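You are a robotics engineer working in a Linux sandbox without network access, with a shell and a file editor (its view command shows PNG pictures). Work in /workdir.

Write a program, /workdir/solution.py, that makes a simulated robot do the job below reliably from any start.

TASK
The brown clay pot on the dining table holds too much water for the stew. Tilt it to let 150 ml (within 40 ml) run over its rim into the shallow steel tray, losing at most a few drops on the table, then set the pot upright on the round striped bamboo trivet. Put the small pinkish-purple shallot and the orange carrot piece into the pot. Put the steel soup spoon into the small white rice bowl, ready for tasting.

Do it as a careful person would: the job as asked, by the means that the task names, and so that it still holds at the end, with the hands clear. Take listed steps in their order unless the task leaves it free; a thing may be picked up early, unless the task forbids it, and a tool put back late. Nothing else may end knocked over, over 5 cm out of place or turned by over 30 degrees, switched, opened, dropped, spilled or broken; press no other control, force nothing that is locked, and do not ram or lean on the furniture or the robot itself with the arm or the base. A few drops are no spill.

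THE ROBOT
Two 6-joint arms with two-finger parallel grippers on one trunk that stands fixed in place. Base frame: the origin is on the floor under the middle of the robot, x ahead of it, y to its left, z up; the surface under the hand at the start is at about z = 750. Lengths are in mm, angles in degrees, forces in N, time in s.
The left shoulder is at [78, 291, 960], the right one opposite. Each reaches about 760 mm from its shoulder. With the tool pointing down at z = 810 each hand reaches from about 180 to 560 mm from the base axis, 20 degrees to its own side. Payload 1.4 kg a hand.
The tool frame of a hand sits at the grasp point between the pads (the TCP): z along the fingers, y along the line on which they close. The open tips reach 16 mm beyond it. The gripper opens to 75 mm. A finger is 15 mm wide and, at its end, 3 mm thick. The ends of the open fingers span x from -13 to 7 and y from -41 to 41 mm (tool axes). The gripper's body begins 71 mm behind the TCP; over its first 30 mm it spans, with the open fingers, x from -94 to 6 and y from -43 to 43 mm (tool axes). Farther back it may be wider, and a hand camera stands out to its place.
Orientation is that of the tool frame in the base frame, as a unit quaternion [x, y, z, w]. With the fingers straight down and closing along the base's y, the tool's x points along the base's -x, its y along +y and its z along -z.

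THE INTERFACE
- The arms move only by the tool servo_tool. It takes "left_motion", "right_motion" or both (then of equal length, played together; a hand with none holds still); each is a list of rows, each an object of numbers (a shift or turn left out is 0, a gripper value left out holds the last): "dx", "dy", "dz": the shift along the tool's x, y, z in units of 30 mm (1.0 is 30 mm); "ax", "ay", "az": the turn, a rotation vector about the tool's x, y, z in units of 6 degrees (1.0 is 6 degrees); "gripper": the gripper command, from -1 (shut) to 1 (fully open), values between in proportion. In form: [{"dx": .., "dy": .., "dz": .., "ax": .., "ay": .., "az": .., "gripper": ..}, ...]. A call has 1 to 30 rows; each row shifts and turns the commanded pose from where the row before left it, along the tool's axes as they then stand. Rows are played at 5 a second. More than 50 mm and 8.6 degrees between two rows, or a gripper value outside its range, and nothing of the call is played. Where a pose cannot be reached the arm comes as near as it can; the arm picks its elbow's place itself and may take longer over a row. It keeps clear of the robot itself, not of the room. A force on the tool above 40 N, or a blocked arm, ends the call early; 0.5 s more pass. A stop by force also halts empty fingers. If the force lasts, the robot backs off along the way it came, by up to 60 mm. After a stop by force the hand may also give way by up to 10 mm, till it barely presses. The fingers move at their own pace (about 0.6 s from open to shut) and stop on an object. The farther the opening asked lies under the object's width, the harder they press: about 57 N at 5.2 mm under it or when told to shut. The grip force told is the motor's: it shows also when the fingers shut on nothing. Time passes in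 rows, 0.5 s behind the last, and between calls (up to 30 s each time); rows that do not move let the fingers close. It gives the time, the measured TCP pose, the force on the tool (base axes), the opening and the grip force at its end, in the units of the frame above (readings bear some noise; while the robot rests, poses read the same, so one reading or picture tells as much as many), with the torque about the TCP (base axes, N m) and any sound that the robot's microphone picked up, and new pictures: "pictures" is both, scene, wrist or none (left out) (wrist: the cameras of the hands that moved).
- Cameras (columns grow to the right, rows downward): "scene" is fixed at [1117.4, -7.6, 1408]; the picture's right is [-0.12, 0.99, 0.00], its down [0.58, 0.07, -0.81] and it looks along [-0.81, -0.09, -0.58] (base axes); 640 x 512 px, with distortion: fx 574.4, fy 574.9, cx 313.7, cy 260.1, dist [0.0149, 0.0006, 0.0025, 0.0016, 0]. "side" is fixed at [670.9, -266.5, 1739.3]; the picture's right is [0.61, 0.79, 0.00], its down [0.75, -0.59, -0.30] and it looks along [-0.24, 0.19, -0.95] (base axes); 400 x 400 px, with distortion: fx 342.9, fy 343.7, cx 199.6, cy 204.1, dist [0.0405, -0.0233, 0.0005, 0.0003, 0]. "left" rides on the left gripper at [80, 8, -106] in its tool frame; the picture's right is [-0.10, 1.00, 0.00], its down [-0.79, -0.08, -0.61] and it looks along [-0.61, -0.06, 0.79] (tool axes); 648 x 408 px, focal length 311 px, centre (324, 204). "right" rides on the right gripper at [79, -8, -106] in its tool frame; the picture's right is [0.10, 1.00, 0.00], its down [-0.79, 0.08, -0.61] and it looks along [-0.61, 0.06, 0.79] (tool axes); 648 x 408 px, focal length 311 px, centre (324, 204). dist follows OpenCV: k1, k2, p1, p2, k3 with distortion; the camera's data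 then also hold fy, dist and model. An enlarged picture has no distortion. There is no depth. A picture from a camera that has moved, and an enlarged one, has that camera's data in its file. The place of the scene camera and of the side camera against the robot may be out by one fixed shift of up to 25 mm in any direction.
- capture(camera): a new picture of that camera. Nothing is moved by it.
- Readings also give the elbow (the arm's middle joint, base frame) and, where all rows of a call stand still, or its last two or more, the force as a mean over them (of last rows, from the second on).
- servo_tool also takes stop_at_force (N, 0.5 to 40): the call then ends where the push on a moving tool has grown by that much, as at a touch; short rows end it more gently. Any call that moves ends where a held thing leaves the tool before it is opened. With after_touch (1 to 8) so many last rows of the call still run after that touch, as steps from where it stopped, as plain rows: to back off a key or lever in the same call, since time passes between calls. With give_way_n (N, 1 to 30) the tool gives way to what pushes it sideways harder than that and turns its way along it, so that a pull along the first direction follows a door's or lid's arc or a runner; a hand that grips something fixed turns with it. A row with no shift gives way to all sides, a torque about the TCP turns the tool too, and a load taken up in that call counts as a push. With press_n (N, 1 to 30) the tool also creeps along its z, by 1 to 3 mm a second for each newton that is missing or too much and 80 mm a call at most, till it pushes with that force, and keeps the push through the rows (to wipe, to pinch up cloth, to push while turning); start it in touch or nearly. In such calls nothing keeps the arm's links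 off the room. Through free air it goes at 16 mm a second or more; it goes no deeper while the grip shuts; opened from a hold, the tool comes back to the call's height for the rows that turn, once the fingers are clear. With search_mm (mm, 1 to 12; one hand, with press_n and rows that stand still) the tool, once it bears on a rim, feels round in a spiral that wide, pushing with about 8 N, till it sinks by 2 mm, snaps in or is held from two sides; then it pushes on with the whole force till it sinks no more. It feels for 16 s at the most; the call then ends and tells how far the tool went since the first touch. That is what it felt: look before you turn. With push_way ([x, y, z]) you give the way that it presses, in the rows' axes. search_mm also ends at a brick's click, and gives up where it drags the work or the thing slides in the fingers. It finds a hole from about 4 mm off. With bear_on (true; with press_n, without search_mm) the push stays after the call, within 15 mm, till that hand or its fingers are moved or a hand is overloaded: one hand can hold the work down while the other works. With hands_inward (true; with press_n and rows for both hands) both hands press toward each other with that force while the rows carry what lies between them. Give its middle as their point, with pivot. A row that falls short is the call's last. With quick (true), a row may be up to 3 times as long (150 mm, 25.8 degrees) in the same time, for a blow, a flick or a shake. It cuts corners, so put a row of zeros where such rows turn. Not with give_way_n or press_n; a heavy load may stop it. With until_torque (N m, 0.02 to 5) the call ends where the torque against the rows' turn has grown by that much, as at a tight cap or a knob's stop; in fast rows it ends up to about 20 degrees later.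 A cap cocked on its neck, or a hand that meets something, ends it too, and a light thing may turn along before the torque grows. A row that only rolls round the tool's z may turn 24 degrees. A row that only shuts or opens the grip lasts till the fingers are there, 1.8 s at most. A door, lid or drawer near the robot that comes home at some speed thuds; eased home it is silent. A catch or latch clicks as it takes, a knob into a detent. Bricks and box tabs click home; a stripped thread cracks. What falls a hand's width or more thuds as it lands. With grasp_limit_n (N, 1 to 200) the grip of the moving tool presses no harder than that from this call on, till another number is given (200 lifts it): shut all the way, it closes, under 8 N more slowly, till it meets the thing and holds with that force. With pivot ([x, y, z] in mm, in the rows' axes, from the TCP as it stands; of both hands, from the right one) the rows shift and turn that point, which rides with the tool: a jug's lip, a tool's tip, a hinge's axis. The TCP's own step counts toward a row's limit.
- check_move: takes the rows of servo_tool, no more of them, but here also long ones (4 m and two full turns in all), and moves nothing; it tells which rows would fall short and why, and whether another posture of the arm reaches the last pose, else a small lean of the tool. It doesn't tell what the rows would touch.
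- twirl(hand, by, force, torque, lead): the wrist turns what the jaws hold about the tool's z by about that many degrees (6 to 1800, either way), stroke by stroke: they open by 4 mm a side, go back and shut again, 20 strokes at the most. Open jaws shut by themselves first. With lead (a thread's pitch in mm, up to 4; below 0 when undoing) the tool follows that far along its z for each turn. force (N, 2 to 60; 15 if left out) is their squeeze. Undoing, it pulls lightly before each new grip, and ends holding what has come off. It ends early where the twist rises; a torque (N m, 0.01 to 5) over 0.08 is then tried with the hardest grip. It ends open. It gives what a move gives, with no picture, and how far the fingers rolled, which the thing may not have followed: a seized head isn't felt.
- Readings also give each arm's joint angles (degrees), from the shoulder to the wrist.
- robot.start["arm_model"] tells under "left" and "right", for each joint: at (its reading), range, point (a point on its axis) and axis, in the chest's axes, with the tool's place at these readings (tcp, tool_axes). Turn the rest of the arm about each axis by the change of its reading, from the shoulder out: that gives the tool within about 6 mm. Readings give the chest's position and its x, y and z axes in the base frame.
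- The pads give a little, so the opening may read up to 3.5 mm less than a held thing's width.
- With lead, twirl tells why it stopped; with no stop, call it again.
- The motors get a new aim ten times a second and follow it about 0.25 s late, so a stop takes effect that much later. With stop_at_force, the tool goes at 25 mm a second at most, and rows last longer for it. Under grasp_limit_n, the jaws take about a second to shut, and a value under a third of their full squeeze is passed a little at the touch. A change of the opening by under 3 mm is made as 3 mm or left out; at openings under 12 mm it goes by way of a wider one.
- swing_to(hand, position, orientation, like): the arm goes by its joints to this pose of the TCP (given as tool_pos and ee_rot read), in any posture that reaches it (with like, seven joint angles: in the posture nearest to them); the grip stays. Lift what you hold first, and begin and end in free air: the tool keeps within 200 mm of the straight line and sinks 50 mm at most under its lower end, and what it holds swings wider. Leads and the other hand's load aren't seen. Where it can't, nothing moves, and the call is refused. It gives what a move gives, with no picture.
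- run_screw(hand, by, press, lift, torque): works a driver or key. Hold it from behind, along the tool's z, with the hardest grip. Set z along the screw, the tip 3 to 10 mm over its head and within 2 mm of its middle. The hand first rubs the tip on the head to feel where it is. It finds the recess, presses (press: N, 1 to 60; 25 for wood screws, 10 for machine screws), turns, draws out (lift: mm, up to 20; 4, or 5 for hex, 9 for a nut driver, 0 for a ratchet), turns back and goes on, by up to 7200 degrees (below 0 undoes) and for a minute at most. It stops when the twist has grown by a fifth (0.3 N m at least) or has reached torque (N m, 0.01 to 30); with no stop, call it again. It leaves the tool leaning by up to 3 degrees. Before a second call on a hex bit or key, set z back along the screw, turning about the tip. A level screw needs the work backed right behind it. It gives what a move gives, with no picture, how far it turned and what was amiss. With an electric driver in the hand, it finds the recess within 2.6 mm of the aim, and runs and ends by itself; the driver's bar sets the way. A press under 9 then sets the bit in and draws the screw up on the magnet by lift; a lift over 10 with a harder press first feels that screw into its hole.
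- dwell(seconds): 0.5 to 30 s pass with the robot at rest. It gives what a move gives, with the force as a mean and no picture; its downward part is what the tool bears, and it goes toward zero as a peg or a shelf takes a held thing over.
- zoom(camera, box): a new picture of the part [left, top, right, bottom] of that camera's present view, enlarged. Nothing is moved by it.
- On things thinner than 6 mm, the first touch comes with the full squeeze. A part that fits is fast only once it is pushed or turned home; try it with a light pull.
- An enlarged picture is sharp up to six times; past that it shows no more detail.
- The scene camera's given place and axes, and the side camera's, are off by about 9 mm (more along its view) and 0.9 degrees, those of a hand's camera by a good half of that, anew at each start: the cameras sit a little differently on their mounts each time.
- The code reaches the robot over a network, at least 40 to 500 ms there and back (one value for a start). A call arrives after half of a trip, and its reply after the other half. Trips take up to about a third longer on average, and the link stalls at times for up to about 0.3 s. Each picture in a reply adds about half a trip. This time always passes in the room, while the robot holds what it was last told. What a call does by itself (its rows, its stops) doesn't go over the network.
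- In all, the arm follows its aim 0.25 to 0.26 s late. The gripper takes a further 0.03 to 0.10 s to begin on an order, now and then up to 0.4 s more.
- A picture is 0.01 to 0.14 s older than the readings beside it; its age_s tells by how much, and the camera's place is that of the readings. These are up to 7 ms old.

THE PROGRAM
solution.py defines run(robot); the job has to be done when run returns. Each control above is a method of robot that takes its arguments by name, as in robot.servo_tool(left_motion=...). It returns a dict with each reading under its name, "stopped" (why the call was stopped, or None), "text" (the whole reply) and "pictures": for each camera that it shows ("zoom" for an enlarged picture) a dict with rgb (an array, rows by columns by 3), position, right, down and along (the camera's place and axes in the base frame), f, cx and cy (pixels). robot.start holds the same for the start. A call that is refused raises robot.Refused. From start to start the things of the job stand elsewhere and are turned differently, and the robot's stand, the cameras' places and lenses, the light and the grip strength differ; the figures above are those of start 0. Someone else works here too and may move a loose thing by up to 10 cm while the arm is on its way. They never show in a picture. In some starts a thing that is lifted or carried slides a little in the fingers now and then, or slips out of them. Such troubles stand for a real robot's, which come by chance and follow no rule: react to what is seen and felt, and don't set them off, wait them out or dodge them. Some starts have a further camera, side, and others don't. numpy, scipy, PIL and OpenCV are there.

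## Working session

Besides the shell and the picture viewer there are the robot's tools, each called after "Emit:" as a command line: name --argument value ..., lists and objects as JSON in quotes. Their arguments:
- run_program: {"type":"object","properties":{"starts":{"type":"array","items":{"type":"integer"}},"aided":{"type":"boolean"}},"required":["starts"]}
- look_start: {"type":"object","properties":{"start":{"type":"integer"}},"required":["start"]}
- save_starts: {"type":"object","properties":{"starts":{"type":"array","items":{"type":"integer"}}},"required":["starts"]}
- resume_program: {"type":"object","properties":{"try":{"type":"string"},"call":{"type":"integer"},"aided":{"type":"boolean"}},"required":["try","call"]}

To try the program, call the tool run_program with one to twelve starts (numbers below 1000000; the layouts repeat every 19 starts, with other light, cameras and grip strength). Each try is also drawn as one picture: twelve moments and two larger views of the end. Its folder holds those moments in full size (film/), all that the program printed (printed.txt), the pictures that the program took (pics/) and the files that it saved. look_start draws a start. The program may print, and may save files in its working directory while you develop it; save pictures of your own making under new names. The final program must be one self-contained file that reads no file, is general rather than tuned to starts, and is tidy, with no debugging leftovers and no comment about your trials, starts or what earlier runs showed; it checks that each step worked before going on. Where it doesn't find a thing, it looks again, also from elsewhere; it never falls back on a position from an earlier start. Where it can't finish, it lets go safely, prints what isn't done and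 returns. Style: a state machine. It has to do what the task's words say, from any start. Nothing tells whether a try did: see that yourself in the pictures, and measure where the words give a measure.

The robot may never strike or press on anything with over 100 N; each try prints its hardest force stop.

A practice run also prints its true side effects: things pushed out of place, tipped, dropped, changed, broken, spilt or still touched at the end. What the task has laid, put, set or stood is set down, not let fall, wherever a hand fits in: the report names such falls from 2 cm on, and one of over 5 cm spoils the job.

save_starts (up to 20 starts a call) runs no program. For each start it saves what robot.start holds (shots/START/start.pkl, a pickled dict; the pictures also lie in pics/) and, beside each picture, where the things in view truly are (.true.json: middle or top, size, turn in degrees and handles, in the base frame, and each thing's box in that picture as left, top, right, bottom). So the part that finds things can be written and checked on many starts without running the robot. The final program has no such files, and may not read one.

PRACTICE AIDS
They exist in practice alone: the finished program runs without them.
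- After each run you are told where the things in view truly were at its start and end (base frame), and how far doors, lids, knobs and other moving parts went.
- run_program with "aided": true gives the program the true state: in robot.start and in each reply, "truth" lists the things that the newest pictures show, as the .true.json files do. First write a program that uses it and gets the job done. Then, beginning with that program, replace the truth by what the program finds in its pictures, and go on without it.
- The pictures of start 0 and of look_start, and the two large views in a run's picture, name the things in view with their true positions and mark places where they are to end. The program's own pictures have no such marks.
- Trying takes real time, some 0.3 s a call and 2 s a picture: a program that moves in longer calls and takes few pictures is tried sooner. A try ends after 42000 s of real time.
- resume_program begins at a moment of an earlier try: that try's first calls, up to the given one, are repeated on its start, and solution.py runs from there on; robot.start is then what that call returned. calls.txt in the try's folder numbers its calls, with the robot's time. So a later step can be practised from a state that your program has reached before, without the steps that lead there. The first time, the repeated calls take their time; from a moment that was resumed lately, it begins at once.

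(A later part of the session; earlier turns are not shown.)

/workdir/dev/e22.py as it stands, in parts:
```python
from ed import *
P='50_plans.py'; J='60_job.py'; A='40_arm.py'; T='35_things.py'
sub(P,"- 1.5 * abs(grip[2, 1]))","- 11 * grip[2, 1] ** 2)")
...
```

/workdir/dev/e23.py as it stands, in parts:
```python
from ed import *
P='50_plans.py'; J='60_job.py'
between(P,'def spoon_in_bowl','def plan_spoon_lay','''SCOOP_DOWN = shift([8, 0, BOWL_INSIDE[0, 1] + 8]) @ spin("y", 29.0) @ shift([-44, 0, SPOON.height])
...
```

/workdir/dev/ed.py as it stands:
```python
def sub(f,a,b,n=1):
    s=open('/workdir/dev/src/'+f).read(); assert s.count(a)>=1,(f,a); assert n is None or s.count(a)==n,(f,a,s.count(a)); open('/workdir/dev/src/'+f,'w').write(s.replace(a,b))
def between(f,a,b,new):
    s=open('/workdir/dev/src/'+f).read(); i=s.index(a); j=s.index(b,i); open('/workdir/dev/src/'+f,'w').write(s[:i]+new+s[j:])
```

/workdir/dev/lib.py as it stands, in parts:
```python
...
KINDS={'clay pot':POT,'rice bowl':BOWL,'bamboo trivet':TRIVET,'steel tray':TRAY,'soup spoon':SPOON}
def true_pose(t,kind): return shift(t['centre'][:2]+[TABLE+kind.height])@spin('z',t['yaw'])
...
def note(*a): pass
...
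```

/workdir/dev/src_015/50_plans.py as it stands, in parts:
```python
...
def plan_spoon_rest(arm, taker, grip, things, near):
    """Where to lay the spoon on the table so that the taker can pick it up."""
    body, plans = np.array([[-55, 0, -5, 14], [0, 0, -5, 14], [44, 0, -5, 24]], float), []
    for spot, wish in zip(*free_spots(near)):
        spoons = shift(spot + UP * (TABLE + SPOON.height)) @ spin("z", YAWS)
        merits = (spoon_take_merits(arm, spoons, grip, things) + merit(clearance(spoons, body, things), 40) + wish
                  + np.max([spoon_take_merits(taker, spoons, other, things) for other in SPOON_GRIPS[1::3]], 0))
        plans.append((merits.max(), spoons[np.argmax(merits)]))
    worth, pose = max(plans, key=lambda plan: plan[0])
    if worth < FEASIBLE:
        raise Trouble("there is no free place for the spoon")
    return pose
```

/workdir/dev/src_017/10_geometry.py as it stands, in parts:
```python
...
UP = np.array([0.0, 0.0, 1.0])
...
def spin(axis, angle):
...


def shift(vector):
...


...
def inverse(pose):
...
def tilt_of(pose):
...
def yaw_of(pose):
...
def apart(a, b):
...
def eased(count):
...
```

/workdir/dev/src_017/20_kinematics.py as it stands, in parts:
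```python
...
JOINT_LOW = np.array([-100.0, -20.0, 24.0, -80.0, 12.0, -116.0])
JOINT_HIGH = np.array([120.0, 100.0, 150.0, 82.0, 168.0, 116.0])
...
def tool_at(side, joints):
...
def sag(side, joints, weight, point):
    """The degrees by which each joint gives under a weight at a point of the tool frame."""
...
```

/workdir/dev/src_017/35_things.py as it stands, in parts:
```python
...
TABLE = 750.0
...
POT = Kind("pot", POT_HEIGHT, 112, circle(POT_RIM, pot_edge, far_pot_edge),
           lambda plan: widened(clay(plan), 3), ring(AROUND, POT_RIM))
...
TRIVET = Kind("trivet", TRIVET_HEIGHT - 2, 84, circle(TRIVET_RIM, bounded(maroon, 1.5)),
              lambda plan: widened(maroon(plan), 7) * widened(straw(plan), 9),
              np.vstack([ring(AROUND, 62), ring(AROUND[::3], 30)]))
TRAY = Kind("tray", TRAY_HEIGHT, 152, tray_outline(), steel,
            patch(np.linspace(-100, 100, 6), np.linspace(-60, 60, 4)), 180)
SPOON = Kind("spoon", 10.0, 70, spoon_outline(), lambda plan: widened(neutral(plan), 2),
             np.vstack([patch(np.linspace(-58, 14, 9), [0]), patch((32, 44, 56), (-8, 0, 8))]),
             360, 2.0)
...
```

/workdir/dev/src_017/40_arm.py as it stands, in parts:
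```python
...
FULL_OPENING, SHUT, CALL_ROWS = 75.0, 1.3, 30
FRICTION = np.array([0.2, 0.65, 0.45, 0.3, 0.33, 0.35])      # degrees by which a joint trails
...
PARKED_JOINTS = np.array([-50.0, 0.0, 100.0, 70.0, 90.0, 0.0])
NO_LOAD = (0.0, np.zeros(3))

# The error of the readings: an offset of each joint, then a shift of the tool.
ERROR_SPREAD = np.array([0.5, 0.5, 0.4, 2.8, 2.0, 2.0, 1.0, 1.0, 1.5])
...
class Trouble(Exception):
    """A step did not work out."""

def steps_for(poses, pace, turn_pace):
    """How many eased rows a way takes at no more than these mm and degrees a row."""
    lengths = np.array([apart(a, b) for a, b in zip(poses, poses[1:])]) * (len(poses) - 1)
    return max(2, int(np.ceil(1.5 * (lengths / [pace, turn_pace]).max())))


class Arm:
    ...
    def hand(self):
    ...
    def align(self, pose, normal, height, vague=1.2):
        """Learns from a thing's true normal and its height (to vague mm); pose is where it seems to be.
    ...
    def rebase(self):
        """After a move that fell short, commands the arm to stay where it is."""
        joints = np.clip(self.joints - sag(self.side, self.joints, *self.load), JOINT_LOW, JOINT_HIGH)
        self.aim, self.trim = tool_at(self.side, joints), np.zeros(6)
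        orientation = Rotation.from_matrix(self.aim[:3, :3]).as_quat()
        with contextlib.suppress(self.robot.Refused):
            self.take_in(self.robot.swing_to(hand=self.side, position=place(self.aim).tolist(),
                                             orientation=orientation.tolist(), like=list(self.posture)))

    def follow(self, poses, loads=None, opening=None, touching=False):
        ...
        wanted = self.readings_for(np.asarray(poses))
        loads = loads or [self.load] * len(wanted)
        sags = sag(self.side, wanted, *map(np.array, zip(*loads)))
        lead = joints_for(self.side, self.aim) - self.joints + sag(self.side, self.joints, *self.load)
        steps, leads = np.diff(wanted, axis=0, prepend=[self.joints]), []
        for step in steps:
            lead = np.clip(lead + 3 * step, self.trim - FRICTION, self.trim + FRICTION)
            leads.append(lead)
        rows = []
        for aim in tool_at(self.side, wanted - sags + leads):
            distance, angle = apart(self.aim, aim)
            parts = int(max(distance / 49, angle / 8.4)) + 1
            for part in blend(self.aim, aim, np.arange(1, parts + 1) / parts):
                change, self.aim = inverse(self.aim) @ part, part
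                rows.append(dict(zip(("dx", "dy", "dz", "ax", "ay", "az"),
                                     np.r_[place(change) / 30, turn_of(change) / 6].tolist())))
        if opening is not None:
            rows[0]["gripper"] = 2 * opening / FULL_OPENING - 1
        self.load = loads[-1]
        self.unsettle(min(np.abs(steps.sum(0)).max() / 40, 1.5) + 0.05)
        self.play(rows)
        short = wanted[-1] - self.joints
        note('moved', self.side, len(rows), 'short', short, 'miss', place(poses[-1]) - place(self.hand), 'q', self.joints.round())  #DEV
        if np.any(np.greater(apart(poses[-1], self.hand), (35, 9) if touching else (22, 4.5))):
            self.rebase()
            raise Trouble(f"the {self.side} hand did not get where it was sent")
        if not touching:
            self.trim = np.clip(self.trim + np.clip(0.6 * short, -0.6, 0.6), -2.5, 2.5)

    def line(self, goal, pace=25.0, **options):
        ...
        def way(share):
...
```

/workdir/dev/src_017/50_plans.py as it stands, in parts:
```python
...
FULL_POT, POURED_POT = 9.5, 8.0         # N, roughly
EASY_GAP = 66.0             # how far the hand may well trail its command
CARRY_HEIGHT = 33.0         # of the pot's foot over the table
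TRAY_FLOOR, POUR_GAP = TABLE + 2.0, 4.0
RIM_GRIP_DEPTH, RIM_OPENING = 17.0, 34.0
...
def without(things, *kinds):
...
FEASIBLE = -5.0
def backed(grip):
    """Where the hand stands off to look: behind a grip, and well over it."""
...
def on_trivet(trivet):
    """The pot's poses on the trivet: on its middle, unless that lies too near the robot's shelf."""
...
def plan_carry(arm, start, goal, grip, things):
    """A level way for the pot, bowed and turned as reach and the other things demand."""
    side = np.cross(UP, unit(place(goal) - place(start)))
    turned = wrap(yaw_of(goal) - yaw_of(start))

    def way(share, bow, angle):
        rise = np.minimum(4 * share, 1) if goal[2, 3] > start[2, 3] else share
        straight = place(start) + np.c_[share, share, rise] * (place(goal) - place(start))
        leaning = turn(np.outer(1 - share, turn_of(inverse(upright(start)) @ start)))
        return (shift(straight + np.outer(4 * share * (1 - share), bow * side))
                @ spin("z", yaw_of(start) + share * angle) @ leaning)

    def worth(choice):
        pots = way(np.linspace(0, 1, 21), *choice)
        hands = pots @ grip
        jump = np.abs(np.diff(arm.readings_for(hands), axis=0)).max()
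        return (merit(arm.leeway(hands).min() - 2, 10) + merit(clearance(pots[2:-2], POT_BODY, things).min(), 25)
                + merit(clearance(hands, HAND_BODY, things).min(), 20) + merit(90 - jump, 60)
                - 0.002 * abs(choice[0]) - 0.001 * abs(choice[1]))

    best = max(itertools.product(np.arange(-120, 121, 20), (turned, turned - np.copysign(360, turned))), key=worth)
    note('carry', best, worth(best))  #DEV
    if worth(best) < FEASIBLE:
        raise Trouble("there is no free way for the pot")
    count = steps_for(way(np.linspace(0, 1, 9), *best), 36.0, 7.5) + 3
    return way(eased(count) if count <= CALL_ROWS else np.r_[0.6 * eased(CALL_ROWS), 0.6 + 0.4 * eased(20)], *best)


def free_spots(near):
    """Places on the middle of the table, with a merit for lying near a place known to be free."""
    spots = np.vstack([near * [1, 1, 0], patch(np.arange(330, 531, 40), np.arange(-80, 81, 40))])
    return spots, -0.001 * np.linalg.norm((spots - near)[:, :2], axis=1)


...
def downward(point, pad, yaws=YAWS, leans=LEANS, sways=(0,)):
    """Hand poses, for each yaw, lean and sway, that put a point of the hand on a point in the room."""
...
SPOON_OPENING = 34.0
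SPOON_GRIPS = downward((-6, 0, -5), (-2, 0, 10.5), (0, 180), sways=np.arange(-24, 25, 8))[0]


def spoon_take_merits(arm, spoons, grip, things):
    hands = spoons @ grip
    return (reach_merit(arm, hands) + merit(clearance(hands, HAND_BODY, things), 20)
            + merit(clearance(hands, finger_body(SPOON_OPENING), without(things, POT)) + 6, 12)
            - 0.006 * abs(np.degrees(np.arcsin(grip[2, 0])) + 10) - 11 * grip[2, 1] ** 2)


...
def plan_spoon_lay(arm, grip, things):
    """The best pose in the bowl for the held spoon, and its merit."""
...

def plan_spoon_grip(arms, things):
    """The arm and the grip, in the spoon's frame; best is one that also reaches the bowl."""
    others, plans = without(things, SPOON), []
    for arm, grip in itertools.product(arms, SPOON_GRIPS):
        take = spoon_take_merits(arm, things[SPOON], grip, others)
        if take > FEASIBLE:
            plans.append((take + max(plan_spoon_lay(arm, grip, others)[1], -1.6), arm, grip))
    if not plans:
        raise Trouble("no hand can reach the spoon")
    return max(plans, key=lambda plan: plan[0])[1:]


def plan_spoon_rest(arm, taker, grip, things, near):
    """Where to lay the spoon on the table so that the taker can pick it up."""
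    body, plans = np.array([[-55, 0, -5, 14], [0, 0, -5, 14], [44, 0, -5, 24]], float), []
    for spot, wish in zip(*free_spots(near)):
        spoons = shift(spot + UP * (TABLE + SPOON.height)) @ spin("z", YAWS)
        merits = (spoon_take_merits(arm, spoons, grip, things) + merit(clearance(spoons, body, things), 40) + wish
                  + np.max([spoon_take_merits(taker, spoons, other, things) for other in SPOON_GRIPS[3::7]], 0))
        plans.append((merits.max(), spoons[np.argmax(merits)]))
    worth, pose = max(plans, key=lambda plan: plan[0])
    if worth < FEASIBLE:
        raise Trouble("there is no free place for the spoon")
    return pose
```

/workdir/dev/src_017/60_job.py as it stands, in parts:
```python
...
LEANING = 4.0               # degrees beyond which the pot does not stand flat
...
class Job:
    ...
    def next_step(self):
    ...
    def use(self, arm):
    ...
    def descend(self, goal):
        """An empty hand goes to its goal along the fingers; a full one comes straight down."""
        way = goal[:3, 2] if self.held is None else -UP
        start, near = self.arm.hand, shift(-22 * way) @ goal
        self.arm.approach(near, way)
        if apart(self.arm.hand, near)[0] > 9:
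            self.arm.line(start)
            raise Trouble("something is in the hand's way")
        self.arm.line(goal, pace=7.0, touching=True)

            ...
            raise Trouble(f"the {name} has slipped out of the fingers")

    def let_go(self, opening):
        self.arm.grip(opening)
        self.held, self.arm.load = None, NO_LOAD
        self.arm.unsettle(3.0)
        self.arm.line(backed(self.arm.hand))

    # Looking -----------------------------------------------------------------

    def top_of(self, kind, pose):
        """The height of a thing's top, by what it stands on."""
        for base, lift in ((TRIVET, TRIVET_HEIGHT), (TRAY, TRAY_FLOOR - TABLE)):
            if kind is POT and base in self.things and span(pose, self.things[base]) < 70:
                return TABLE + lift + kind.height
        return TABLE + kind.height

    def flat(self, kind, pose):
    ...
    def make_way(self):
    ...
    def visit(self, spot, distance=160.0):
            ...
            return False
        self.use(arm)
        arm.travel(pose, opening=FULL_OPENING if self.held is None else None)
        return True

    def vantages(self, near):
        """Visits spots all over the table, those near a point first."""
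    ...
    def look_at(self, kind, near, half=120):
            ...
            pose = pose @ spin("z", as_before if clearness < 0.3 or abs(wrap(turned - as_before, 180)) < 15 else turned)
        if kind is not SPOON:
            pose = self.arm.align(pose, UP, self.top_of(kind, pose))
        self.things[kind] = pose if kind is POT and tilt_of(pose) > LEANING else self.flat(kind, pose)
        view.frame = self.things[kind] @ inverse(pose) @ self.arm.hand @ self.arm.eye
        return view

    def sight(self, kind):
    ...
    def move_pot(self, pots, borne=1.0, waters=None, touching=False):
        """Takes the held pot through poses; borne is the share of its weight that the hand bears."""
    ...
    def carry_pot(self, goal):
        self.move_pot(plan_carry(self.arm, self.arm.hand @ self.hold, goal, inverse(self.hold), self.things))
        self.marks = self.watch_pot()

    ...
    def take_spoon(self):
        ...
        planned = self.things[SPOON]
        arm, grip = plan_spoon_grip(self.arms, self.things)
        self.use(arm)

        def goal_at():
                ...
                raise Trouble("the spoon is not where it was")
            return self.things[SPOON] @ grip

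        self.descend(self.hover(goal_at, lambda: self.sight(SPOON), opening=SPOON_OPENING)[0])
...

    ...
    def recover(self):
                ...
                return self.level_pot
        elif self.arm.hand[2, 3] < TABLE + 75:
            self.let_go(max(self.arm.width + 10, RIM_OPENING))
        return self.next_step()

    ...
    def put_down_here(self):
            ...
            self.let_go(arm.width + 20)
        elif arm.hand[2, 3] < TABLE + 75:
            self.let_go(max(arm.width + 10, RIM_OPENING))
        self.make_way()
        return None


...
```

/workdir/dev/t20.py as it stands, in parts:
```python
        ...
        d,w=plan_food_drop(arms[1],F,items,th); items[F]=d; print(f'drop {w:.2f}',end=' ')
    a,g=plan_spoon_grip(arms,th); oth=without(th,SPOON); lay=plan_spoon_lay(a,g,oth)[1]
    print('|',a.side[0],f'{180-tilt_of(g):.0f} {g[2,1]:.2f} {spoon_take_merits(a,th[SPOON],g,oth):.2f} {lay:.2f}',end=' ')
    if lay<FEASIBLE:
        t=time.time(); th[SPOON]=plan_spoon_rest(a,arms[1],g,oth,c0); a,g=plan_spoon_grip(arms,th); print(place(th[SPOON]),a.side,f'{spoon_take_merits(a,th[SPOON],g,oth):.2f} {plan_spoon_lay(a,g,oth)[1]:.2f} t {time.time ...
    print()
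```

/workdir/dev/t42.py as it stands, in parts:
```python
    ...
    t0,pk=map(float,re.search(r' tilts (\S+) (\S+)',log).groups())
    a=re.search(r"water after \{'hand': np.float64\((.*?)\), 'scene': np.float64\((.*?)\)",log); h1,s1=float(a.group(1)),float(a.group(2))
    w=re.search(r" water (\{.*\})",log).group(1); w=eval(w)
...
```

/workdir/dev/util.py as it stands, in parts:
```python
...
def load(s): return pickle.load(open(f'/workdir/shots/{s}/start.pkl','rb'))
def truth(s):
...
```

```bash
cd /workdir/dev; cat > e24.py <<'EOF'
from ed import *
P='50_plans.py'; J='60_job.py'; A='40_arm.py'
# easing off
sub(A,'''NO_LOAD = (0.0, np.zeros(3))
''','''NO_LOAD = (0.0, np.zeros(3))
EASY_GAP = 62.0     # mm from the command at the end of a call; from about 80 on, the arm counts as blocked
''')
sub(P,'''EASY_GAP = 66.0             # how far the hand may well trail its command
''','')
sub(A,'''def steps_for(''','''def eased_off(sags):
    """The least lead in each joint with which, helped by its friction, it bears a load."""
    return -sags + np.clip(sags, -0.7 * FRICTION, 0.7 * FRICTION)


def steps_for(''')
sub(A,"np.clip(self.joints - sag(self.side, self.joints, *self.load), JOINT_LOW, JOINT_HIGH)",
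      "np.clip(self.joints + eased_off(sag(self.side, self.joints, *self.load)), JOINT_LOW, JOINT_HIGH)")
sub(A,'''        rows = []
        for aim in tool_at(self.side, wanted - sags + leads):
''','''        rows, aims = [], list(tool_at(self.side, wanted - sags + leads))
        if apart(aims[-1], tool_at(self.side, wanted[-1]))[0] > EASY_GAP:
            aims.append(tool_at(self.side, wanted[-1] + self.trim + eased_off(sags[-1])))
        for aim in aims:
''')
sub(A,"'q', self.joints.round())  #DEV","'q', self.joints.round(), 'gap', round(apart(self.aim, self.read)[0]), len(aims) - len(wanted))  #DEV")
between(P,"    count = steps_for(way(np.linspace(0, 1, 9), *best)","\n\n\ndef free_spots",'''    count = steps_for(way(np.linspace(0, 1, 9), *best), 36.0, 7.5)
    legs = count // (CALL_ROWS - 4) + 1
    return [way((leg + eased(count // legs + 3)) / legs, *best) for leg in range(legs)]''')
sub(P,'"""A level way for the pot, bowed and turned as reach and the other things demand."""','"""The legs of a level way for the pot, bowed and turned as reach and the other things demand."""')
sub(J,'''        self.move_pot(plan_carry(self.arm, self.arm.hand @ self.hold, goal, inverse(self.hold), self.things))
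''','''        for leg in plan_carry(self.arm, self.arm.hand @ self.hold, goal, inverse(self.hold), self.things):
            self.move_pot(leg)
''')
# spoon grips
between(P,"SPOON_GRIPS = ","def spoon_take_merits",'''SPOON_WAIST = np.array([-6.0, 0.0, -5.0])
SPOON_GRIPS = downward(SPOON_WAIST, (-2, 0, 10.5), (0, 180), sways=(-8, 0, 8))[0]
SKEW_ANGLES = np.array([0.0, -11.0, 11.0, -22.0, 22.0])     # closing fingers turn the spoon by that much
SKEWS = shift(SPOON_WAIST) @ spin("z", SKEW_ANGLES) @ shift(-SPOON_WAIST)


''')
sub(P,"SPOON_GRIPS[3::7]","SPOON_GRIPS[1::3]")
sub(P,"- 11 * grip[2, 1] ** 2)","- 2 * abs(grip[2, 1]))")
between(P,"def plan_spoon_grip","def plan_spoon_rest",'''def plan_spoon_grip(arms, things):
    """The arm, the skew and the grip, in the spoon's frame; best is one that also reaches the bowl."""
    others, plans = without(things, SPOON), []
    for arm, grip in itertools.product(arms, SPOON_GRIPS):
        takes = spoon_take_merits(arm, things[SPOON] @ SKEWS, grip, others) - (SKEW_ANGLES / 24) ** 2
        if takes.max() > FEASIBLE:
            lay = max(plan_spoon_lay(arm, grip, others)[1], -1.4)
            plans.append((takes.max() + lay, arm, SKEWS[np.argmax(takes)], grip))
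    if not plans:
        raise Trouble("no hand can reach the spoon")
    return max(plans, key=lambda plan: plan[0])[1:]


''')
sub(J,"arm, grip = plan_spoon_grip(","arm, skew, grip = plan_spoon_grip(")
sub(J,"            return self.things[SPOON] @ grip\n","            return self.things[SPOON] @ skew @ grip\n")
sub(J,'''        self.use(arm)

        def goal_at():
            if np.any''','''        self.use(arm)
        note('spoon plan', arm.side, yaw_of(skew), np.degrees(np.arcsin(grip[2, :2])))  #DEV

        def goal_at():
            if np.any''')
sub(J,'''        if kind is not SPOON:
            pose = self.arm.align(pose, UP, self.top_of(kind, pose))
        self.things[kind] = pose if kind is POT and tilt_of(pose) > LEANING else self.flat(kind, pose)
''','''        if kind is not SPOON:
            pose = self.arm.align(pose, UP, self.top_of(kind, pose))
        leaning = kind is POT and tilt_of(pose) > LEANING
        deeper = kind is SPOON and pose[2, 3] < self.top_of(kind, pose)
        self.things[kind] = pose if leaning or deeper else self.flat(kind, pose)
''')
sub(J,'''raise Trouble("something is in the hand's way")''','''raise Trouble("the hand has strayed from its way down")''')
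sub(J,'''    # Looking ---''','''    def withdraw(self):
        """Takes an empty hand from among the things, loosening what it may have caught."""
        if self.arm.hand[2, 3] < TABLE + 75:
            if self.arm.width > SHUT:
                self.arm.grip(max(self.arm.width + 10, RIM_OPENING))
            self.arm.line(backed(self.arm.hand))

    # Looking ---''')
sub(J,'''        elif self.arm.hand[2, 3] < TABLE + 75:
            self.let_go(max(self.arm.width + 10, RIM_OPENING))
        return self.next_step()''','''        else:
            self.withdraw()
        return self.next_step()''')
sub(J,'''        elif arm.hand[2, 3] < TABLE + 75:
            self.let_go(max(arm.width + 10, RIM_OPENING))
        self.make_way()''','''        self.withdraw()
        self.make_way()''')
EOF
python3 e24.py; grep -n "max(self.arm.width + 10" src/60_job.py; cat > t54.py <<'EOF'
from lib import *
class R: pass
r=R(); r.start=load(6); T=truth(6)
arms=[Arm(r,sd) for sd in ('right','left')]
th={k:true_pose(T[n],k) for n,k in KINDS.items()}; th[POT]=on_trivet(th[TRIVET])[4]; del th[TRAY]
for y in (-190,-35):
  print('y',y)
  for x in (190,200,210,220,230,245):
    row=[]
    for yaw in (0,30,50,68,90,110,130,180,230,270,310):
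        th[SPOON]=shift([x,y,760])@spin('z',yaw)
        try:
            a,sk,g=plan_spoon_grip(arms,th); m=spoon_take_merits(a,th[SPOON]@sk,g,without(th,SPOON))
            row.append(f'{a.side[0]}{yaw_of(sk):+3.0f}{np.degrees(np.arcsin(g[2,1])):+2.0f} {m:4.1f}')
        except Trouble: row.append('     --    ')
    print(x,'|'.join(row))
EOF
python3 t54.py; sed -i 's/a,g=plan_spoon_grip(arms,th); oth/a,sk,g=plan_spoon_grip(arms,th); oth/; s/a,g=plan_spoon_grip(arms,th); print/a,sk,g=plan_spoon_grip(arms,th); print/; s/spoon_take_merits(a,th\[SPOON\],g,oth):.2f} {lay/spoon_take_merits(a,th[SPOON]@sk,g,oth):.2f} sk {yaw_of(sk):.0f} {lay/' t20.py; python3 t20.py | sed 's/.*| \([rl] \)/\1/' | cut -c1-150 | tr '\n' ';'
```

```text
128:                self.arm.grip(max(self.arm.width + 10, RIM_OPENING))
y -190
190      --    |     --    |     --    |     --    |     --    |     --    |     --    |     --    |     --    |     --    |     --    
200      --    |     --    |r+11+8 -2.1|r-11+8 -1.8|     --    |r+11-8 -1.6|r +0-8 -1.4|     --    |l +0+8 -1.8|     --    |r-11-8 -2.1
210      --    |r+11+8 -1.5|r +0+8 -1.1|r-11+8 -0.9|r-22+8 -1.0|r+11-8 -0.9|r +0-8 -0.8|     --    |l +0+8 -1.3|r-22+8 -1.0|r +0-8 -1.3
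220      --    |r+11+8 -1.0|r +0+8 -0.6|r +0+8 -0.5|r-11+8 -1.0|r+11-8 -0.6|r +0-8 -0.4|r +0+0 -1.1|l +0+8 -0.9|l+11-8 -1.5|r +0-8 -0.7
230 r +0+0 -1.2|r+11+8 -0.5|r +0+8 -0.4|r +0+0 -0.3|l +0-8 -0.9|l +0-8 -0.8|r +0-8 -0.3|l+11+7 -1.3|l-11+0 -0.3|l +0-8 -0.9|l-22-8 -0.8
245 r +0+0 -0.5|r +0+0 -0.3|r +0+0 -0.1|r +0+0 -0.0|l +0-8 -0.3|l +0-8 -0.2|l-11-8 -0.5|l+22-8 -0.5|l +0+0 -0.2|l +0-8 -0.3|l-11-8 -0.7
y -35
190      --    |     --    |     --    |     --    |     --    |     --    |     --    |     --    |     --    |     --    |     --    
200      --    |     --    |     --    |     --    |     --    |r+11-8 -1.4|r +0-8 -1.3|     --    |l +0+8 -1.4|     --    |r-11-8 -2.1
210      --    |l+11+8 -1.5|l +0+8 -1.1|r-11+8 -1.5|l+22-8 -1.5|l +0-8 -1.3|l-11-8 -1.3|     --    |l +0+8 -0.9|r+22-8 -1.1|r +0-8 -1.1
220      --    |l+11+8 -1.0|l +0+8 -0.6|r +0+8 -0.9|l+11-8 -1.1|l +0-8 -0.7|l-11-8 -0.7|l +0+0 -1.1|l-11+8 -0.6|l+11-8 -1.5|r +0-8 -0.6
230 l +0+0 -1.2|l+11+8 -0.5|l +0+8 -0.5|l+22-8 -1.1|l+11-8 -0.6|l +0+0 -0.4|l +0-8 -0.6|l +0+0 -0.7|l +0+8 -0.6|l+11-8 -0.6|l-22-8 -0.8
245 r +0+0 -0.5|l +0+0 -0.3|r +0+8 -0.3|l+11-8 -0.7|l +0-8 -0.3|l +0+0  0.0|l-11+0 -0.2|l+11+0 -0.1|l +0+8 -0.4|l+11+0 -0.2|l-11-8 -0.6
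l 8 0.00 0.10 sk 0 -0.27 ;l 8 0.00 0.07 sk 0 -0.06 ;l 0 0.00 0.05 sk 0 0.10 ;l 0 0.00 -0.05 sk 0 0.10 ;l 8 0.00 0.10 sk 0 0.09 ;r 18 -0.13 -0.51 sk 0 -24.57 [444.  -9. 760.] left 0.09 -0.12 t 0.9;r 11 0.14 -0.62 sk 0 -26.75 [490. -40. 760.] left 0.07 0.11 t 0.9;l 31 0.12 -0.26 sk 22 -0.10 ;l 15 0.00 -0.19 sk 0 -0.50 ;l 8 0.00 0.06 sk 0 0.09 ;l 8 0.00 -0.10 sk 0 0.09 ;l 8 0.00 0.11 sk 0 -0.27 ;l 8 0.00 0.07 sk -11 0.09 ;l 8 0.00 0.10 sk 0 0.09 ;l 8 -0.14 -0.48 sk 0 0.07 ;r 16 0.00 -0.13 sk 0 -26.01 [450. -40. 760.] left 0.09 0.11 t 0.9;l 0 0.00 0.04 sk 0 0.10 ;l 0 0.00 0.05 sk 0 0.08 ;l 0 0.00 0.04 sk 0 0.08 ;
```

```bash
cd /workdir/dev; python3 - <<'EOF'
from ed import *
sub('50_plans.py','(SKEW_ANGLES / 24) ** 2','(SKEW_ANGLES / 20) ** 2')
EOF
python3 build.py dev; cd ..; for d in runs/017_*; do echo -n "$(basename $d | cut -c10-) "; grep -h -e "water {" -e "water after" -e ' tilts ' -e 'off centre' $d/log.txt | sed 's/np.float64//g; s/\([0-9]\)\.[0-9]\{3,\}/\1/g' | cut -d' ' -f3- | tr -d "'()" | tr '\n' '|'; echo; done
```

```text
2131 lines
456 water {scene: 481, side: 460, hand: 497}|tilts 15.53 30.55|off centre 6.93|water after {hand: 352, scene: 335} [146.26 144.89]|
457 water {scene: 484, side: None, hand: 498}|tilts 16.10 30.39|off centre 6.46|water after {hand: 333, scene: 310} [174.78 165.86]|
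458 water {scene: 484, side: 487, hand: 487}|tilts 15.54 30.76|off centre 5.30|water after {hand: 348, scene: 319} [164.73 138.23]|
459 water {scene: 485, side: 426, hand: 488}|tilts 15.28 30.72|off centre 5.85|water after {hand: 341, scene: 332} [152.92 147.17]|
461 water {scene: 482, side: 447, hand: 489}|tilts 14.72 30.78|off centre 3.32|water after {hand: 347, scene: 343} [139.66 142.39]|
462 water {scene: 485, side: 480, hand: 488}|tilts 15.35 30.72|off centre 3.33|water after {hand: 331, scene: 329} [155.73 157.12]|
463 water {scene: 487, side: 480, hand: 495}|tilts 15.60 30.45|off centre 9.41|water after {hand: 350, scene: 332} [154.54 145.18]|
464 water {scene: 486, side: 479, hand: 488}|tilts 16.00 30.66|off centre 4.37|water after {hand: 354, scene: 328} [157.92 133.06]|
467 water {scene: 480, side: None, hand: 495}|tilts 15.37 30.63|off centre 2.42|water after {hand: 349, scene: 340} [139.93 145.83]|
470 water {scene: 476, side: 479, hand: 490}|tilts 16.32 30.85|off centre 7.90|water after {hand: 348, scene: 330} [145.55 141.90]|
471 water {scene: 485, side: None, hand: 491}|tilts 15.12 30.62|off centre 8.53|water after {hand: 371, scene: 345} [140.06 120.89]|
472 water {scene: 483, side: 468, hand: 491}|tilts 15.08 30.70|off centre 2.98|water after {hand: 349, scene: 332} [151.30 142.22]|
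```

Emit:
run_program --starts '[486,481,482,476,491,479,484,485,487,488,492,493]'

```text
start 486: the program ran to its end; ended at 160 s after 117 calls; force stops 0; side effects: none; picture: runs/019_start486/film.png
truly, at the start (base frame, mm): clay pot middle [562.0, -10.0, 780.0], turned -83.0 degrees; steel tray middle [495.0, -311.0, 759.0], turned -21.0 degrees; bamboo trivet middle [375.0, 226.0, 754.0], turned -1.0 degrees; shallot middle [566.0, 220.0, 778.0], turned 79.0 degrees; carrot piece middle [570.0, 179.0, 775.0], turned 90.0 degrees; soup spoon middle [361.0, 41.0, 754.0], turned -6.0 degrees; rice bowl middle [570.0, 190.0, 782.0], turned 90.0 degrees; yellow mango middle [370.0, 400.0, 778.0], turned 160.0 degrees
truly, at the end (base frame, mm): clay pot middle [546.0, -6.0, 780.0], turned -150.0 degrees; steel tray middle [495.0, -311.0, 759.0], turned -21.0 degrees; bamboo trivet middle [375.0, 226.0, 754.0], turned -1.0 degrees; shallot middle [544.0, 10.0, 768.0], turned -22.0 degrees; carrot piece middle [544.0, -30.0, 767.0], turned 19.0 degrees; soup spoon middle [562.0, 167.0, 794.0], turned 79.0 degrees; rice bowl middle [566.0, 190.0, 782.0], turned 81.0 degrees; yellow mango middle [370.0, 400.0, 778.0], turned 160.0 degrees; dinner plate middle [530.0, 470.0, 760.0], turned 90.0 degrees
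About 144 ml have been poured.
The job is done.

start 481: the program ran to its end; ended at 211 s after 130 calls; force stops 0; side effects: none; picture: runs/019_start481/film.png
truly, at the start (base frame, mm): clay pot middle [535.0, -7.0, 780.0], turned -154.0 degrees; steel tray middle [449.0, -327.0, 759.0], turned 116.0 degrees; bamboo trivet middle [287.0, 153.0, 754.0], turned 11.0 degrees; shallot middle [466.0, 220.0, 778.0], turned 79.0 degrees; carrot piece middle [470.0, 179.0, 775.0], turned 90.0 degrees; soup spoon middle [227.0, -40.0, 754.0], turned 68.0 degrees; rice bowl middle [470.0, 190.0, 782.0], turned 90.0 degrees; yellow mango middle [270.0, 400.0, 778.0], turned 160.0 degrees; dinner plate middle [430.0, 470.0, 760.0], turned 90.0 degrees; white basket middle [640.0, 330.0, 778.0], turned 90.0 degrees; chayote middle [670.0, 350.0, 784.0], turned 50.0 degrees
truly, at the end (base frame, mm): clay pot middle [292.0, 153.0, 788.0], turned -27.0 degrees; steel tray middle [449.0, -327.0, 759.0], turned 116.0 degrees; bamboo trivet middle [287.0, 153.0, 754.0], turned 11.0 degrees; shallot middle [317.0, 162.0, 777.0], turned 33.0 degrees; carrot piece middle [270.0, 143.0, 775.0], turned 30.0 degrees; soup spoon middle [462.0, 159.0, 796.0], turned 79.0 degrees; rice bowl middle [467.0, 190.0, 782.0], turned 84.0 degrees; yellow mango middle [270.0, 400.0, 778.0], turned 160.0 degrees; dinner plate middle [430.0, 470.0, 760.0], turned 90.0 degrees
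About 145 ml have been poured.
The job is done.

start 482: the program ran to its end; ended at 182 s after 121 calls; force stops 0; side effects: none; picture: runs/019_start482/film.png
truly, at the start (base frame, mm): clay pot middle [550.0, -11.0, 780.0], turned -15.0 degrees; steel tray middle [591.0, -260.0, 759.0], turned -90.0 degrees; bamboo trivet middle [393.0, 204.0, 754.0], turned 175.0 degrees; shallot middle [566.0, 220.0, 778.0], turned 79.0 degrees; carrot piece middle [570.0, 179.0, 775.0], turned 90.0 degrees; soup spoon middle [385.0, -187.0, 754.0], turned -145.0 degrees; rice bowl middle [570.0, 190.0, 782.0], turned 90.0 degrees; yellow mango middle [370.0, 400.0, 778.0], turned 160.0 degrees
truly, at the end (base frame, mm): clay pot middle [392.0, 208.0, 788.0], turned 27.0 degrees; steel tray middle [590.0, -259.0, 759.0], turned -90.0 degrees; bamboo trivet middle [393.0, 204.0, 754.0], turned 175.0 degrees; shallot middle [419.0, 210.0, 777.0], turned 12.0 degrees; carrot piece middle [370.0, 208.0, 775.0], turned 9.0 degrees; soup spoon middle [566.0, 219.0, 794.0], turned -91.0 degrees; rice bowl middle [565.0, 194.0, 782.0], turned 85.0 degrees; yellow mango middle [370.0, 400.0, 778.0], turned 160.0 degrees; yellow mango middle [360.0, 680.0, 778.0], turned 100.0 degrees; knotted fruit bag middle [493.0, 670.0, 790.0], turned 89.0 degrees; dinner plate middle [530.0, 470.0, 760.0], turned 90.0 degrees
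About 146 ml have been poured.
Trouble: the hand has strayed from its way down.
The job is done.

start 476: the program ran to its end; ended at 226 s after 141 calls; force stops 0; side effects: none; picture: runs/019_start476/film.png
truly, at the start (base frame, mm): clay pot middle [505.0, 77.0, 780.0], turned -2.0 degrees; steel tray middle [562.0, -172.0, 759.0], turned 24.0 degrees; bamboo trivet middle [302.0, 298.0, 754.0], turned 112.0 degrees; shallot middle [516.0, 320.0, 778.0], turned 79.0 degrees; carrot piece middle [520.0, 279.0, 775.0], turned 90.0 degrees; soup spoon middle [302.0, 60.0, 754.0], turned -37.0 degrees; rice bowl middle [520.0, 290.0, 782.0], turned 90.0 degrees; yellow mango middle [320.0, 500.0, 778.0], turned 160.0 degrees; dinner plate middle [480.0, 570.0, 760.0], turned 90.0 degrees
truly, at the end (base frame, mm): clay pot middle [310.0, 298.0, 788.0], turned -49.0 degrees; steel tray middle [563.0, -172.0, 759.0], turned 24.0 degrees; bamboo trivet middle [302.0, 298.0, 754.0], turned 112.0 degrees; shallot middle [334.0, 300.0, 777.0], turned 11.0 degrees; carrot piece middle [286.0, 297.0, 775.0], turned 10.0 degrees; soup spoon middle [525.0, 266.0, 795.0], turned 109.0 degrees; rice bowl middle [517.0, 291.0, 782.0], turned 83.0 degrees; yellow mango middle [320.0, 500.0, 778.0], turned 160.0 degrees; dinner plate middle [480.0, 570.0, 760.0], turned 90.0 degrees
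About 152 ml have been poured.
The job is done.

start 491: the program ran to its end; ended at 163 s after 113 calls; force stops 0; side effects: none; picture: runs/019_start491/film.png
truly, at the start (base frame, mm): clay pot middle [492.0, 31.0, 780.0], turned -167.0 degrees; steel tray middle [472.0, -264.0, 759.0], turned 76.0 degrees; bamboo trivet middle [380.0, 240.0, 754.0], turned 90.0 degrees; shallot middle [566.0, 270.0, 778.0], turned 79.0 degrees; carrot piece middle [570.0, 229.0, 775.0], turned 90.0 degrees; soup spoon middle [340.0, -20.0, 754.0], turned 90.0 degrees; rice bowl middle [570.0, 240.0, 782.0], turned 90.0 degrees; yellow mango middle [370.0, 450.0, 778.0], turned 160.0 degrees; dinner plate middle [530.0, 520.0, 760.0], turned 90.0 degrees
truly, at the end (base frame, mm): clay pot middle [380.0, 242.0, 788.0], turned -134.0 degrees; steel tray middle [472.0, -264.0, 759.0], turned 76.0 degrees; bamboo trivet middle [380.0, 240.0, 754.0], turned 90.0 degrees; shallot middle [405.0, 246.0, 777.0], turned 4.0 degrees; carrot piece middle [355.0, 240.0, 775.0], turned 8.0 degrees; soup spoon middle [589.0, 228.0, 796.0], turned 148.0 degrees; rice bowl middle [564.0, 239.0, 782.0], turned 77.0 degrees; yellow mango middle [370.0, 450.0, 778.0], turned 160.0 degrees; dinner plate middle [530.0, 520.0, 760.0], turned 90.0 degrees
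About 143 ml have been poured.
The job is done.

start 479: the program ran to its end; ended at 195 s after 115 calls; force stops 0; side effects: none; picture: runs/019_start479/film.png
truly, at the start (base frame, mm): clay pot middle [539.0, -12.0, 780.0], turned 12.0 degrees; steel tray middle [476.0, -265.0, 759.0], turned 16.0 degrees; bamboo trivet middle [282.0, 208.0, 754.0], turned 85.0 degrees; shallot middle [516.0, 270.0, 778.0], turned 79.0 degrees; carrot piece middle [520.0, 229.0, 775.0], turned 90.0 degrees; soup spoon middle [304.0, -38.0, 754.0], turned -122.0 degrees; rice bowl middle [520.0, 240.0, 782.0], turned 90.0 degrees; yellow mango middle [320.0, 450.0, 778.0], turned 160.0 degrees; dinner plate middle [480.0, 520.0, 760.0], turned 90.0 degrees
truly, at the end (base frame, mm): clay pot middle [284.0, 204.0, 788.0], turned 47.0 degrees; steel tray middle [476.0, -265.0, 759.0], turned 16.0 degrees; bamboo trivet middle [282.0, 208.0, 754.0], turned 85.0 degrees; shallot middle [312.0, 212.0, 777.0], turned 26.0 degrees; carrot piece middle [263.0, 198.0, 775.0], turned 29.0 degrees; soup spoon middle [531.0, 268.0, 796.0], turned -111.0 degrees; rice bowl middle [520.0, 240.0, 782.0], turned 90.0 degrees; yellow mango middle [320.0, 450.0, 778.0], turned 160.0 degrees; yellow mango middle [310.0, 730.0, 778.0], turned 100.0 degrees; dinner plate middle [480.0, 520.0, 760.0], turned 90.0 degrees; knotted fruit bag middle [443.0, 720.0, 790.0], turned 89.0 degrees
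About 146 ml have been poured.
The job is done.

start 484: the program ran to its end; ended at 177 s after 129 calls; force stops 0; side effects: none; picture: runs/019_start484/film.png
truly, at the start (base frame, mm): clay pot middle [470.0, 40.0, 780.0], turned 90.0 degrees; steel tray middle [442.0, -235.0, 759.0], turned -21.0 degrees; bamboo trivet middle [300.0, 273.0, 754.0], turned 106.0 degrees; shallot middle [516.0, 270.0, 778.0], turned 79.0 degrees; carrot piece middle [520.0, 229.0, 775.0], turned 90.0 degrees; soup spoon middle [298.0, 53.0, 754.0], turned 56.0 degrees; rice bowl middle [520.0, 240.0, 782.0], turned 90.0 degrees; yellow mango middle [320.0, 450.0, 778.0], turned 160.0 degrees; dinner plate middle [480.0, 520.0, 760.0], turned 90.0 degrees
truly, at the end (base frame, mm): clay pot middle [299.0, 266.0, 788.0], turned 42.0 degrees; steel tray middle [442.0, -235.0, 759.0], turned -21.0 degrees; bamboo trivet middle [300.0, 273.0, 754.0], turned 106.0 degrees; shallot middle [325.0, 266.0, 777.0], turned 15.0 degrees; carrot piece middle [276.0, 264.0, 775.0], turned 20.0 degrees; soup spoon middle [540.0, 226.0, 795.0], turned 151.0 degrees; rice bowl middle [519.0, 240.0, 782.0], turned 88.0 degrees; yellow mango middle [320.0, 450.0, 778.0], turned 160.0 degrees; dinner plate middle [480.0, 520.0, 760.0], turned 90.0 degrees
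Trouble: the right arm was stopped: stopped in row 11 (right hand): the held thing left the tool; the commanded pose is now the measured one.
Trouble: the pot has slipped out of the fingers.
About 142 ml have been poured.
The job is done.

start 485: the program ran to its end; ended at 186 s after 119 calls; force stops 0; side effects: none; picture: runs/019_start485/film.png
truly, at the start (base frame, mm): clay pot middle [496.0, 10.0, 780.0], turned 4.0 degrees; steel tray middle [381.0, -204.0, 759.0], turned 10.0 degrees; bamboo trivet middle [301.0, 235.0, 754.0], turned -175.0 degrees; shallot middle [516.0, 270.0, 778.0], turned 79.0 degrees; carrot piece middle [520.0, 229.0, 775.0], turned 90.0 degrees; soup spoon middle [290.0, 46.0, 754.0], turned 41.0 degrees; rice bowl middle [520.0, 240.0, 782.0], turned 90.0 degrees; yellow mango middle [320.0, 450.0, 778.0], turned 160.0 degrees; dinner plate middle [480.0, 520.0, 760.0], turned 90.0 degrees
truly, at the end (base frame, mm): clay pot middle [306.0, 238.0, 788.0], turned 29.0 degrees; steel tray middle [381.0, -204.0, 759.0], turned 10.0 degrees; bamboo trivet middle [301.0, 235.0, 754.0], turned -175.0 degrees; shallot middle [327.0, 243.0, 776.0], turned 10.0 degrees; carrot piece middle [283.0, 234.0, 775.0], turned 19.0 degrees; soup spoon middle [532.0, 223.0, 795.0], turned 128.0 degrees; rice bowl middle [516.0, 243.0, 782.0], turned 84.0 degrees; yellow mango middle [320.0, 450.0, 778.0], turned 160.0 degrees; dinner plate middle [480.0, 520.0, 760.0], turned 90.0 degrees
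About 139 ml have been poured.
The job is done.

start 487: the program ran to its end; ended at 140 s after 119 calls; force stops 0; side effects: none; picture: runs/019_start487/film.png
truly, at the start (base frame, mm): clay pot middle [470.0, 40.0, 780.0], turned 90.0 degrees; steel tray middle [552.0, -275.0, 759.0], turned 44.0 degrees; bamboo trivet middle [330.0, 240.0, 754.0], turned 90.0 degrees; shallot middle [516.0, 270.0, 778.0], turned 79.0 degrees; carrot piece middle [520.0, 229.0, 775.0], turned 90.0 degrees; soup spoon middle [305.0, 59.0, 754.0], turned -23.0 degrees; rice bowl middle [520.0, 240.0, 782.0], turned 90.0 degrees; yellow mango middle [320.0, 450.0, 778.0], turned 160.0 degrees
truly, at the end (base frame, mm): clay pot middle [330.0, 241.0, 788.0], turned 113.0 degrees; steel tray middle [552.0, -275.0, 759.0], turned 44.0 degrees; bamboo trivet middle [330.0, 240.0, 754.0], turned 90.0 degrees; shallot middle [350.0, 249.0, 776.0], turned 1.0 degrees; carrot piece middle [309.0, 232.0, 775.0], turned 29.0 degrees; soup spoon middle [519.0, 214.0, 795.0], turned 97.0 degrees; rice bowl middle [516.0, 240.0, 782.0], turned 81.0 degrees; yellow mango middle [320.0, 450.0, 778.0], turned 160.0 degrees; yellow mango middle [310.0, 730.0, 778.0], turned 100.0 degrees; dinner plate middle [480.0, 520.0, 760.0], turned 90.0 degrees; knotted fruit bag middle [443.0, 720.0, 790.0], turned 89.0 degrees
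About 152 ml have been poured.
The job is done.

start 488: the program ran to its end; ended at 138 s after 116 calls; force stops 0; side effects: none; picture: runs/019_start488/film.png
truly, at the start (base frame, mm): clay pot middle [532.0, 8.0, 780.0], turned 6.0 degrees; steel tray middle [468.0, -238.0, 759.0], turned 80.0 degrees; bamboo trivet middle [302.0, 237.0, 754.0], turned -65.0 degrees; shallot middle [516.0, 270.0, 778.0], turned 79.0 degrees; carrot piece middle [520.0, 229.0, 775.0], turned 90.0 degrees; soup spoon middle [298.0, 10.0, 754.0], turned -62.0 degrees; rice bowl middle [520.0, 240.0, 782.0], turned 90.0 degrees; yellow mango middle [320.0, 450.0, 778.0], turned 160.0 degrees; dinner plate middle [480.0, 520.0, 760.0], turned 90.0 degrees
truly, at the end (base frame, mm): clay pot middle [308.0, 237.0, 788.0], turned 29.0 degrees; steel tray middle [469.0, -238.0, 759.0], turned 80.0 degrees; bamboo trivet middle [302.0, 237.0, 754.0], turned -65.0 degrees; shallot middle [333.0, 241.0, 777.0], turned 12.0 degrees; carrot piece middle [282.0, 234.0, 775.0], turned 20.0 degrees; soup spoon middle [517.0, 216.0, 795.0], turned 99.0 degrees; rice bowl middle [515.0, 239.0, 782.0], turned 80.0 degrees; yellow mango middle [320.0, 450.0, 778.0], turned 160.0 degrees; yellow mango middle [310.0, 730.0, 778.0], turned 100.0 degrees; dinner plate middle [480.0, 520.0, 760.0], turned 90.0 degrees; knotted fruit bag middle [443.0, 720.0, 790.0], turned 89.0 degrees
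About 131 ml have been poured.
The job is done.

start 492: the program ran to its end; ended at 169 s after 119 calls; force stops 0; side effects: none; picture: runs/019_start492/film.png
truly, at the start (base frame, mm): clay pot middle [477.0, -13.0, 780.0], turned -100.0 degrees; steel tray middle [442.0, -298.0, 759.0], turned -138.0 degrees; bamboo trivet middle [317.0, 218.0, 754.0], turned -172.0 degrees; shallot middle [516.0, 220.0, 778.0], turned 79.0 degrees; carrot piece middle [520.0, 179.0, 775.0], turned 90.0 degrees; soup spoon middle [301.0, 27.0, 754.0], turned -154.0 degrees; rice bowl middle [520.0, 190.0, 782.0], turned 90.0 degrees; yellow mango middle [320.0, 400.0, 778.0], turned 160.0 degrees; dinner plate middle [480.0, 470.0, 760.0], turned 90.0 degrees
truly, at the end (base frame, mm): clay pot middle [317.0, 217.0, 788.0], turned -39.0 degrees; steel tray middle [442.0, -298.0, 759.0], turned -138.0 degrees; bamboo trivet middle [317.0, 218.0, 754.0], turned -172.0 degrees; shallot middle [344.0, 216.0, 777.0], turned 21.0 degrees; carrot piece middle [292.0, 216.0, 775.0], turned 10.0 degrees; soup spoon middle [542.0, 210.0, 796.0], turned -149.0 degrees; rice bowl middle [517.0, 195.0, 782.0], turned 88.0 degrees; yellow mango middle [320.0, 400.0, 778.0], turned 160.0 degrees; yellow mango middle [310.0, 680.0, 778.0], turned 100.0 degrees; knotted fruit bag middle [443.0, 670.0, 790.0], turned 89.0 degrees; dinner plate middle [480.0, 470.0, 760.0], turned 90.0 degrees; baby food flask middle [556.0, 790.0, 882.0], turned 90.0 degrees
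About 151 ml have been poured.
The job is done.

start 493: the program ran to its end; ended at 187 s after 112 calls; force stops 0; side effects: none; picture: runs/019_start493/film.png
truly, at the start (base frame, mm): clay pot middle [470.0, -10.0, 780.0], turned 90.0 degrees; steel tray middle [462.0, -301.0, 759.0], turned -38.0 degrees; bamboo trivet middle [282.0, 158.0, 754.0], turned -96.0 degrees; shallot middle [516.0, 220.0, 778.0], turned 79.0 degrees; carrot piece middle [520.0, 179.0, 775.0], turned 90.0 degrees; soup spoon middle [302.0, 6.0, 754.0], turned -160.0 degrees; rice bowl middle [520.0, 190.0, 782.0], turned 90.0 degrees; yellow mango middle [320.0, 400.0, 778.0], turned 160.0 degrees; dinner plate middle [480.0, 470.0, 760.0], turned 90.0 degrees
truly, at the end (base frame, mm): clay pot middle [273.0, 160.0, 788.0], turned 102.0 degrees; steel tray middle [462.0, -301.0, 759.0], turned -38.0 degrees; bamboo trivet middle [282.0, 158.0, 754.0], turned -96.0 degrees; shallot middle [290.0, 169.0, 776.0], turned 22.0 degrees; carrot piece middle [250.0, 154.0, 775.0], turned 17.0 degrees; soup spoon middle [536.0, 208.0, 794.0], turned -141.0 degrees; rice bowl middle [517.0, 191.0, 782.0], turned 86.0 degrees; yellow mango middle [320.0, 400.0, 778.0], turned 160.0 degrees; yellow mango middle [310.0, 680.0, 778.0], turned 100.0 degrees; knotted fruit bag middle [443.0, 670.0, 790.0], turned 89.0 degrees; dinner plate middle [480.0, 470.0, 760.0], turned 90.0 degrees; baby food flask middle [556.0, 790.0, 882.0], turned 90.0 degrees
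About 148 ml have been poured.
The job is done.
```

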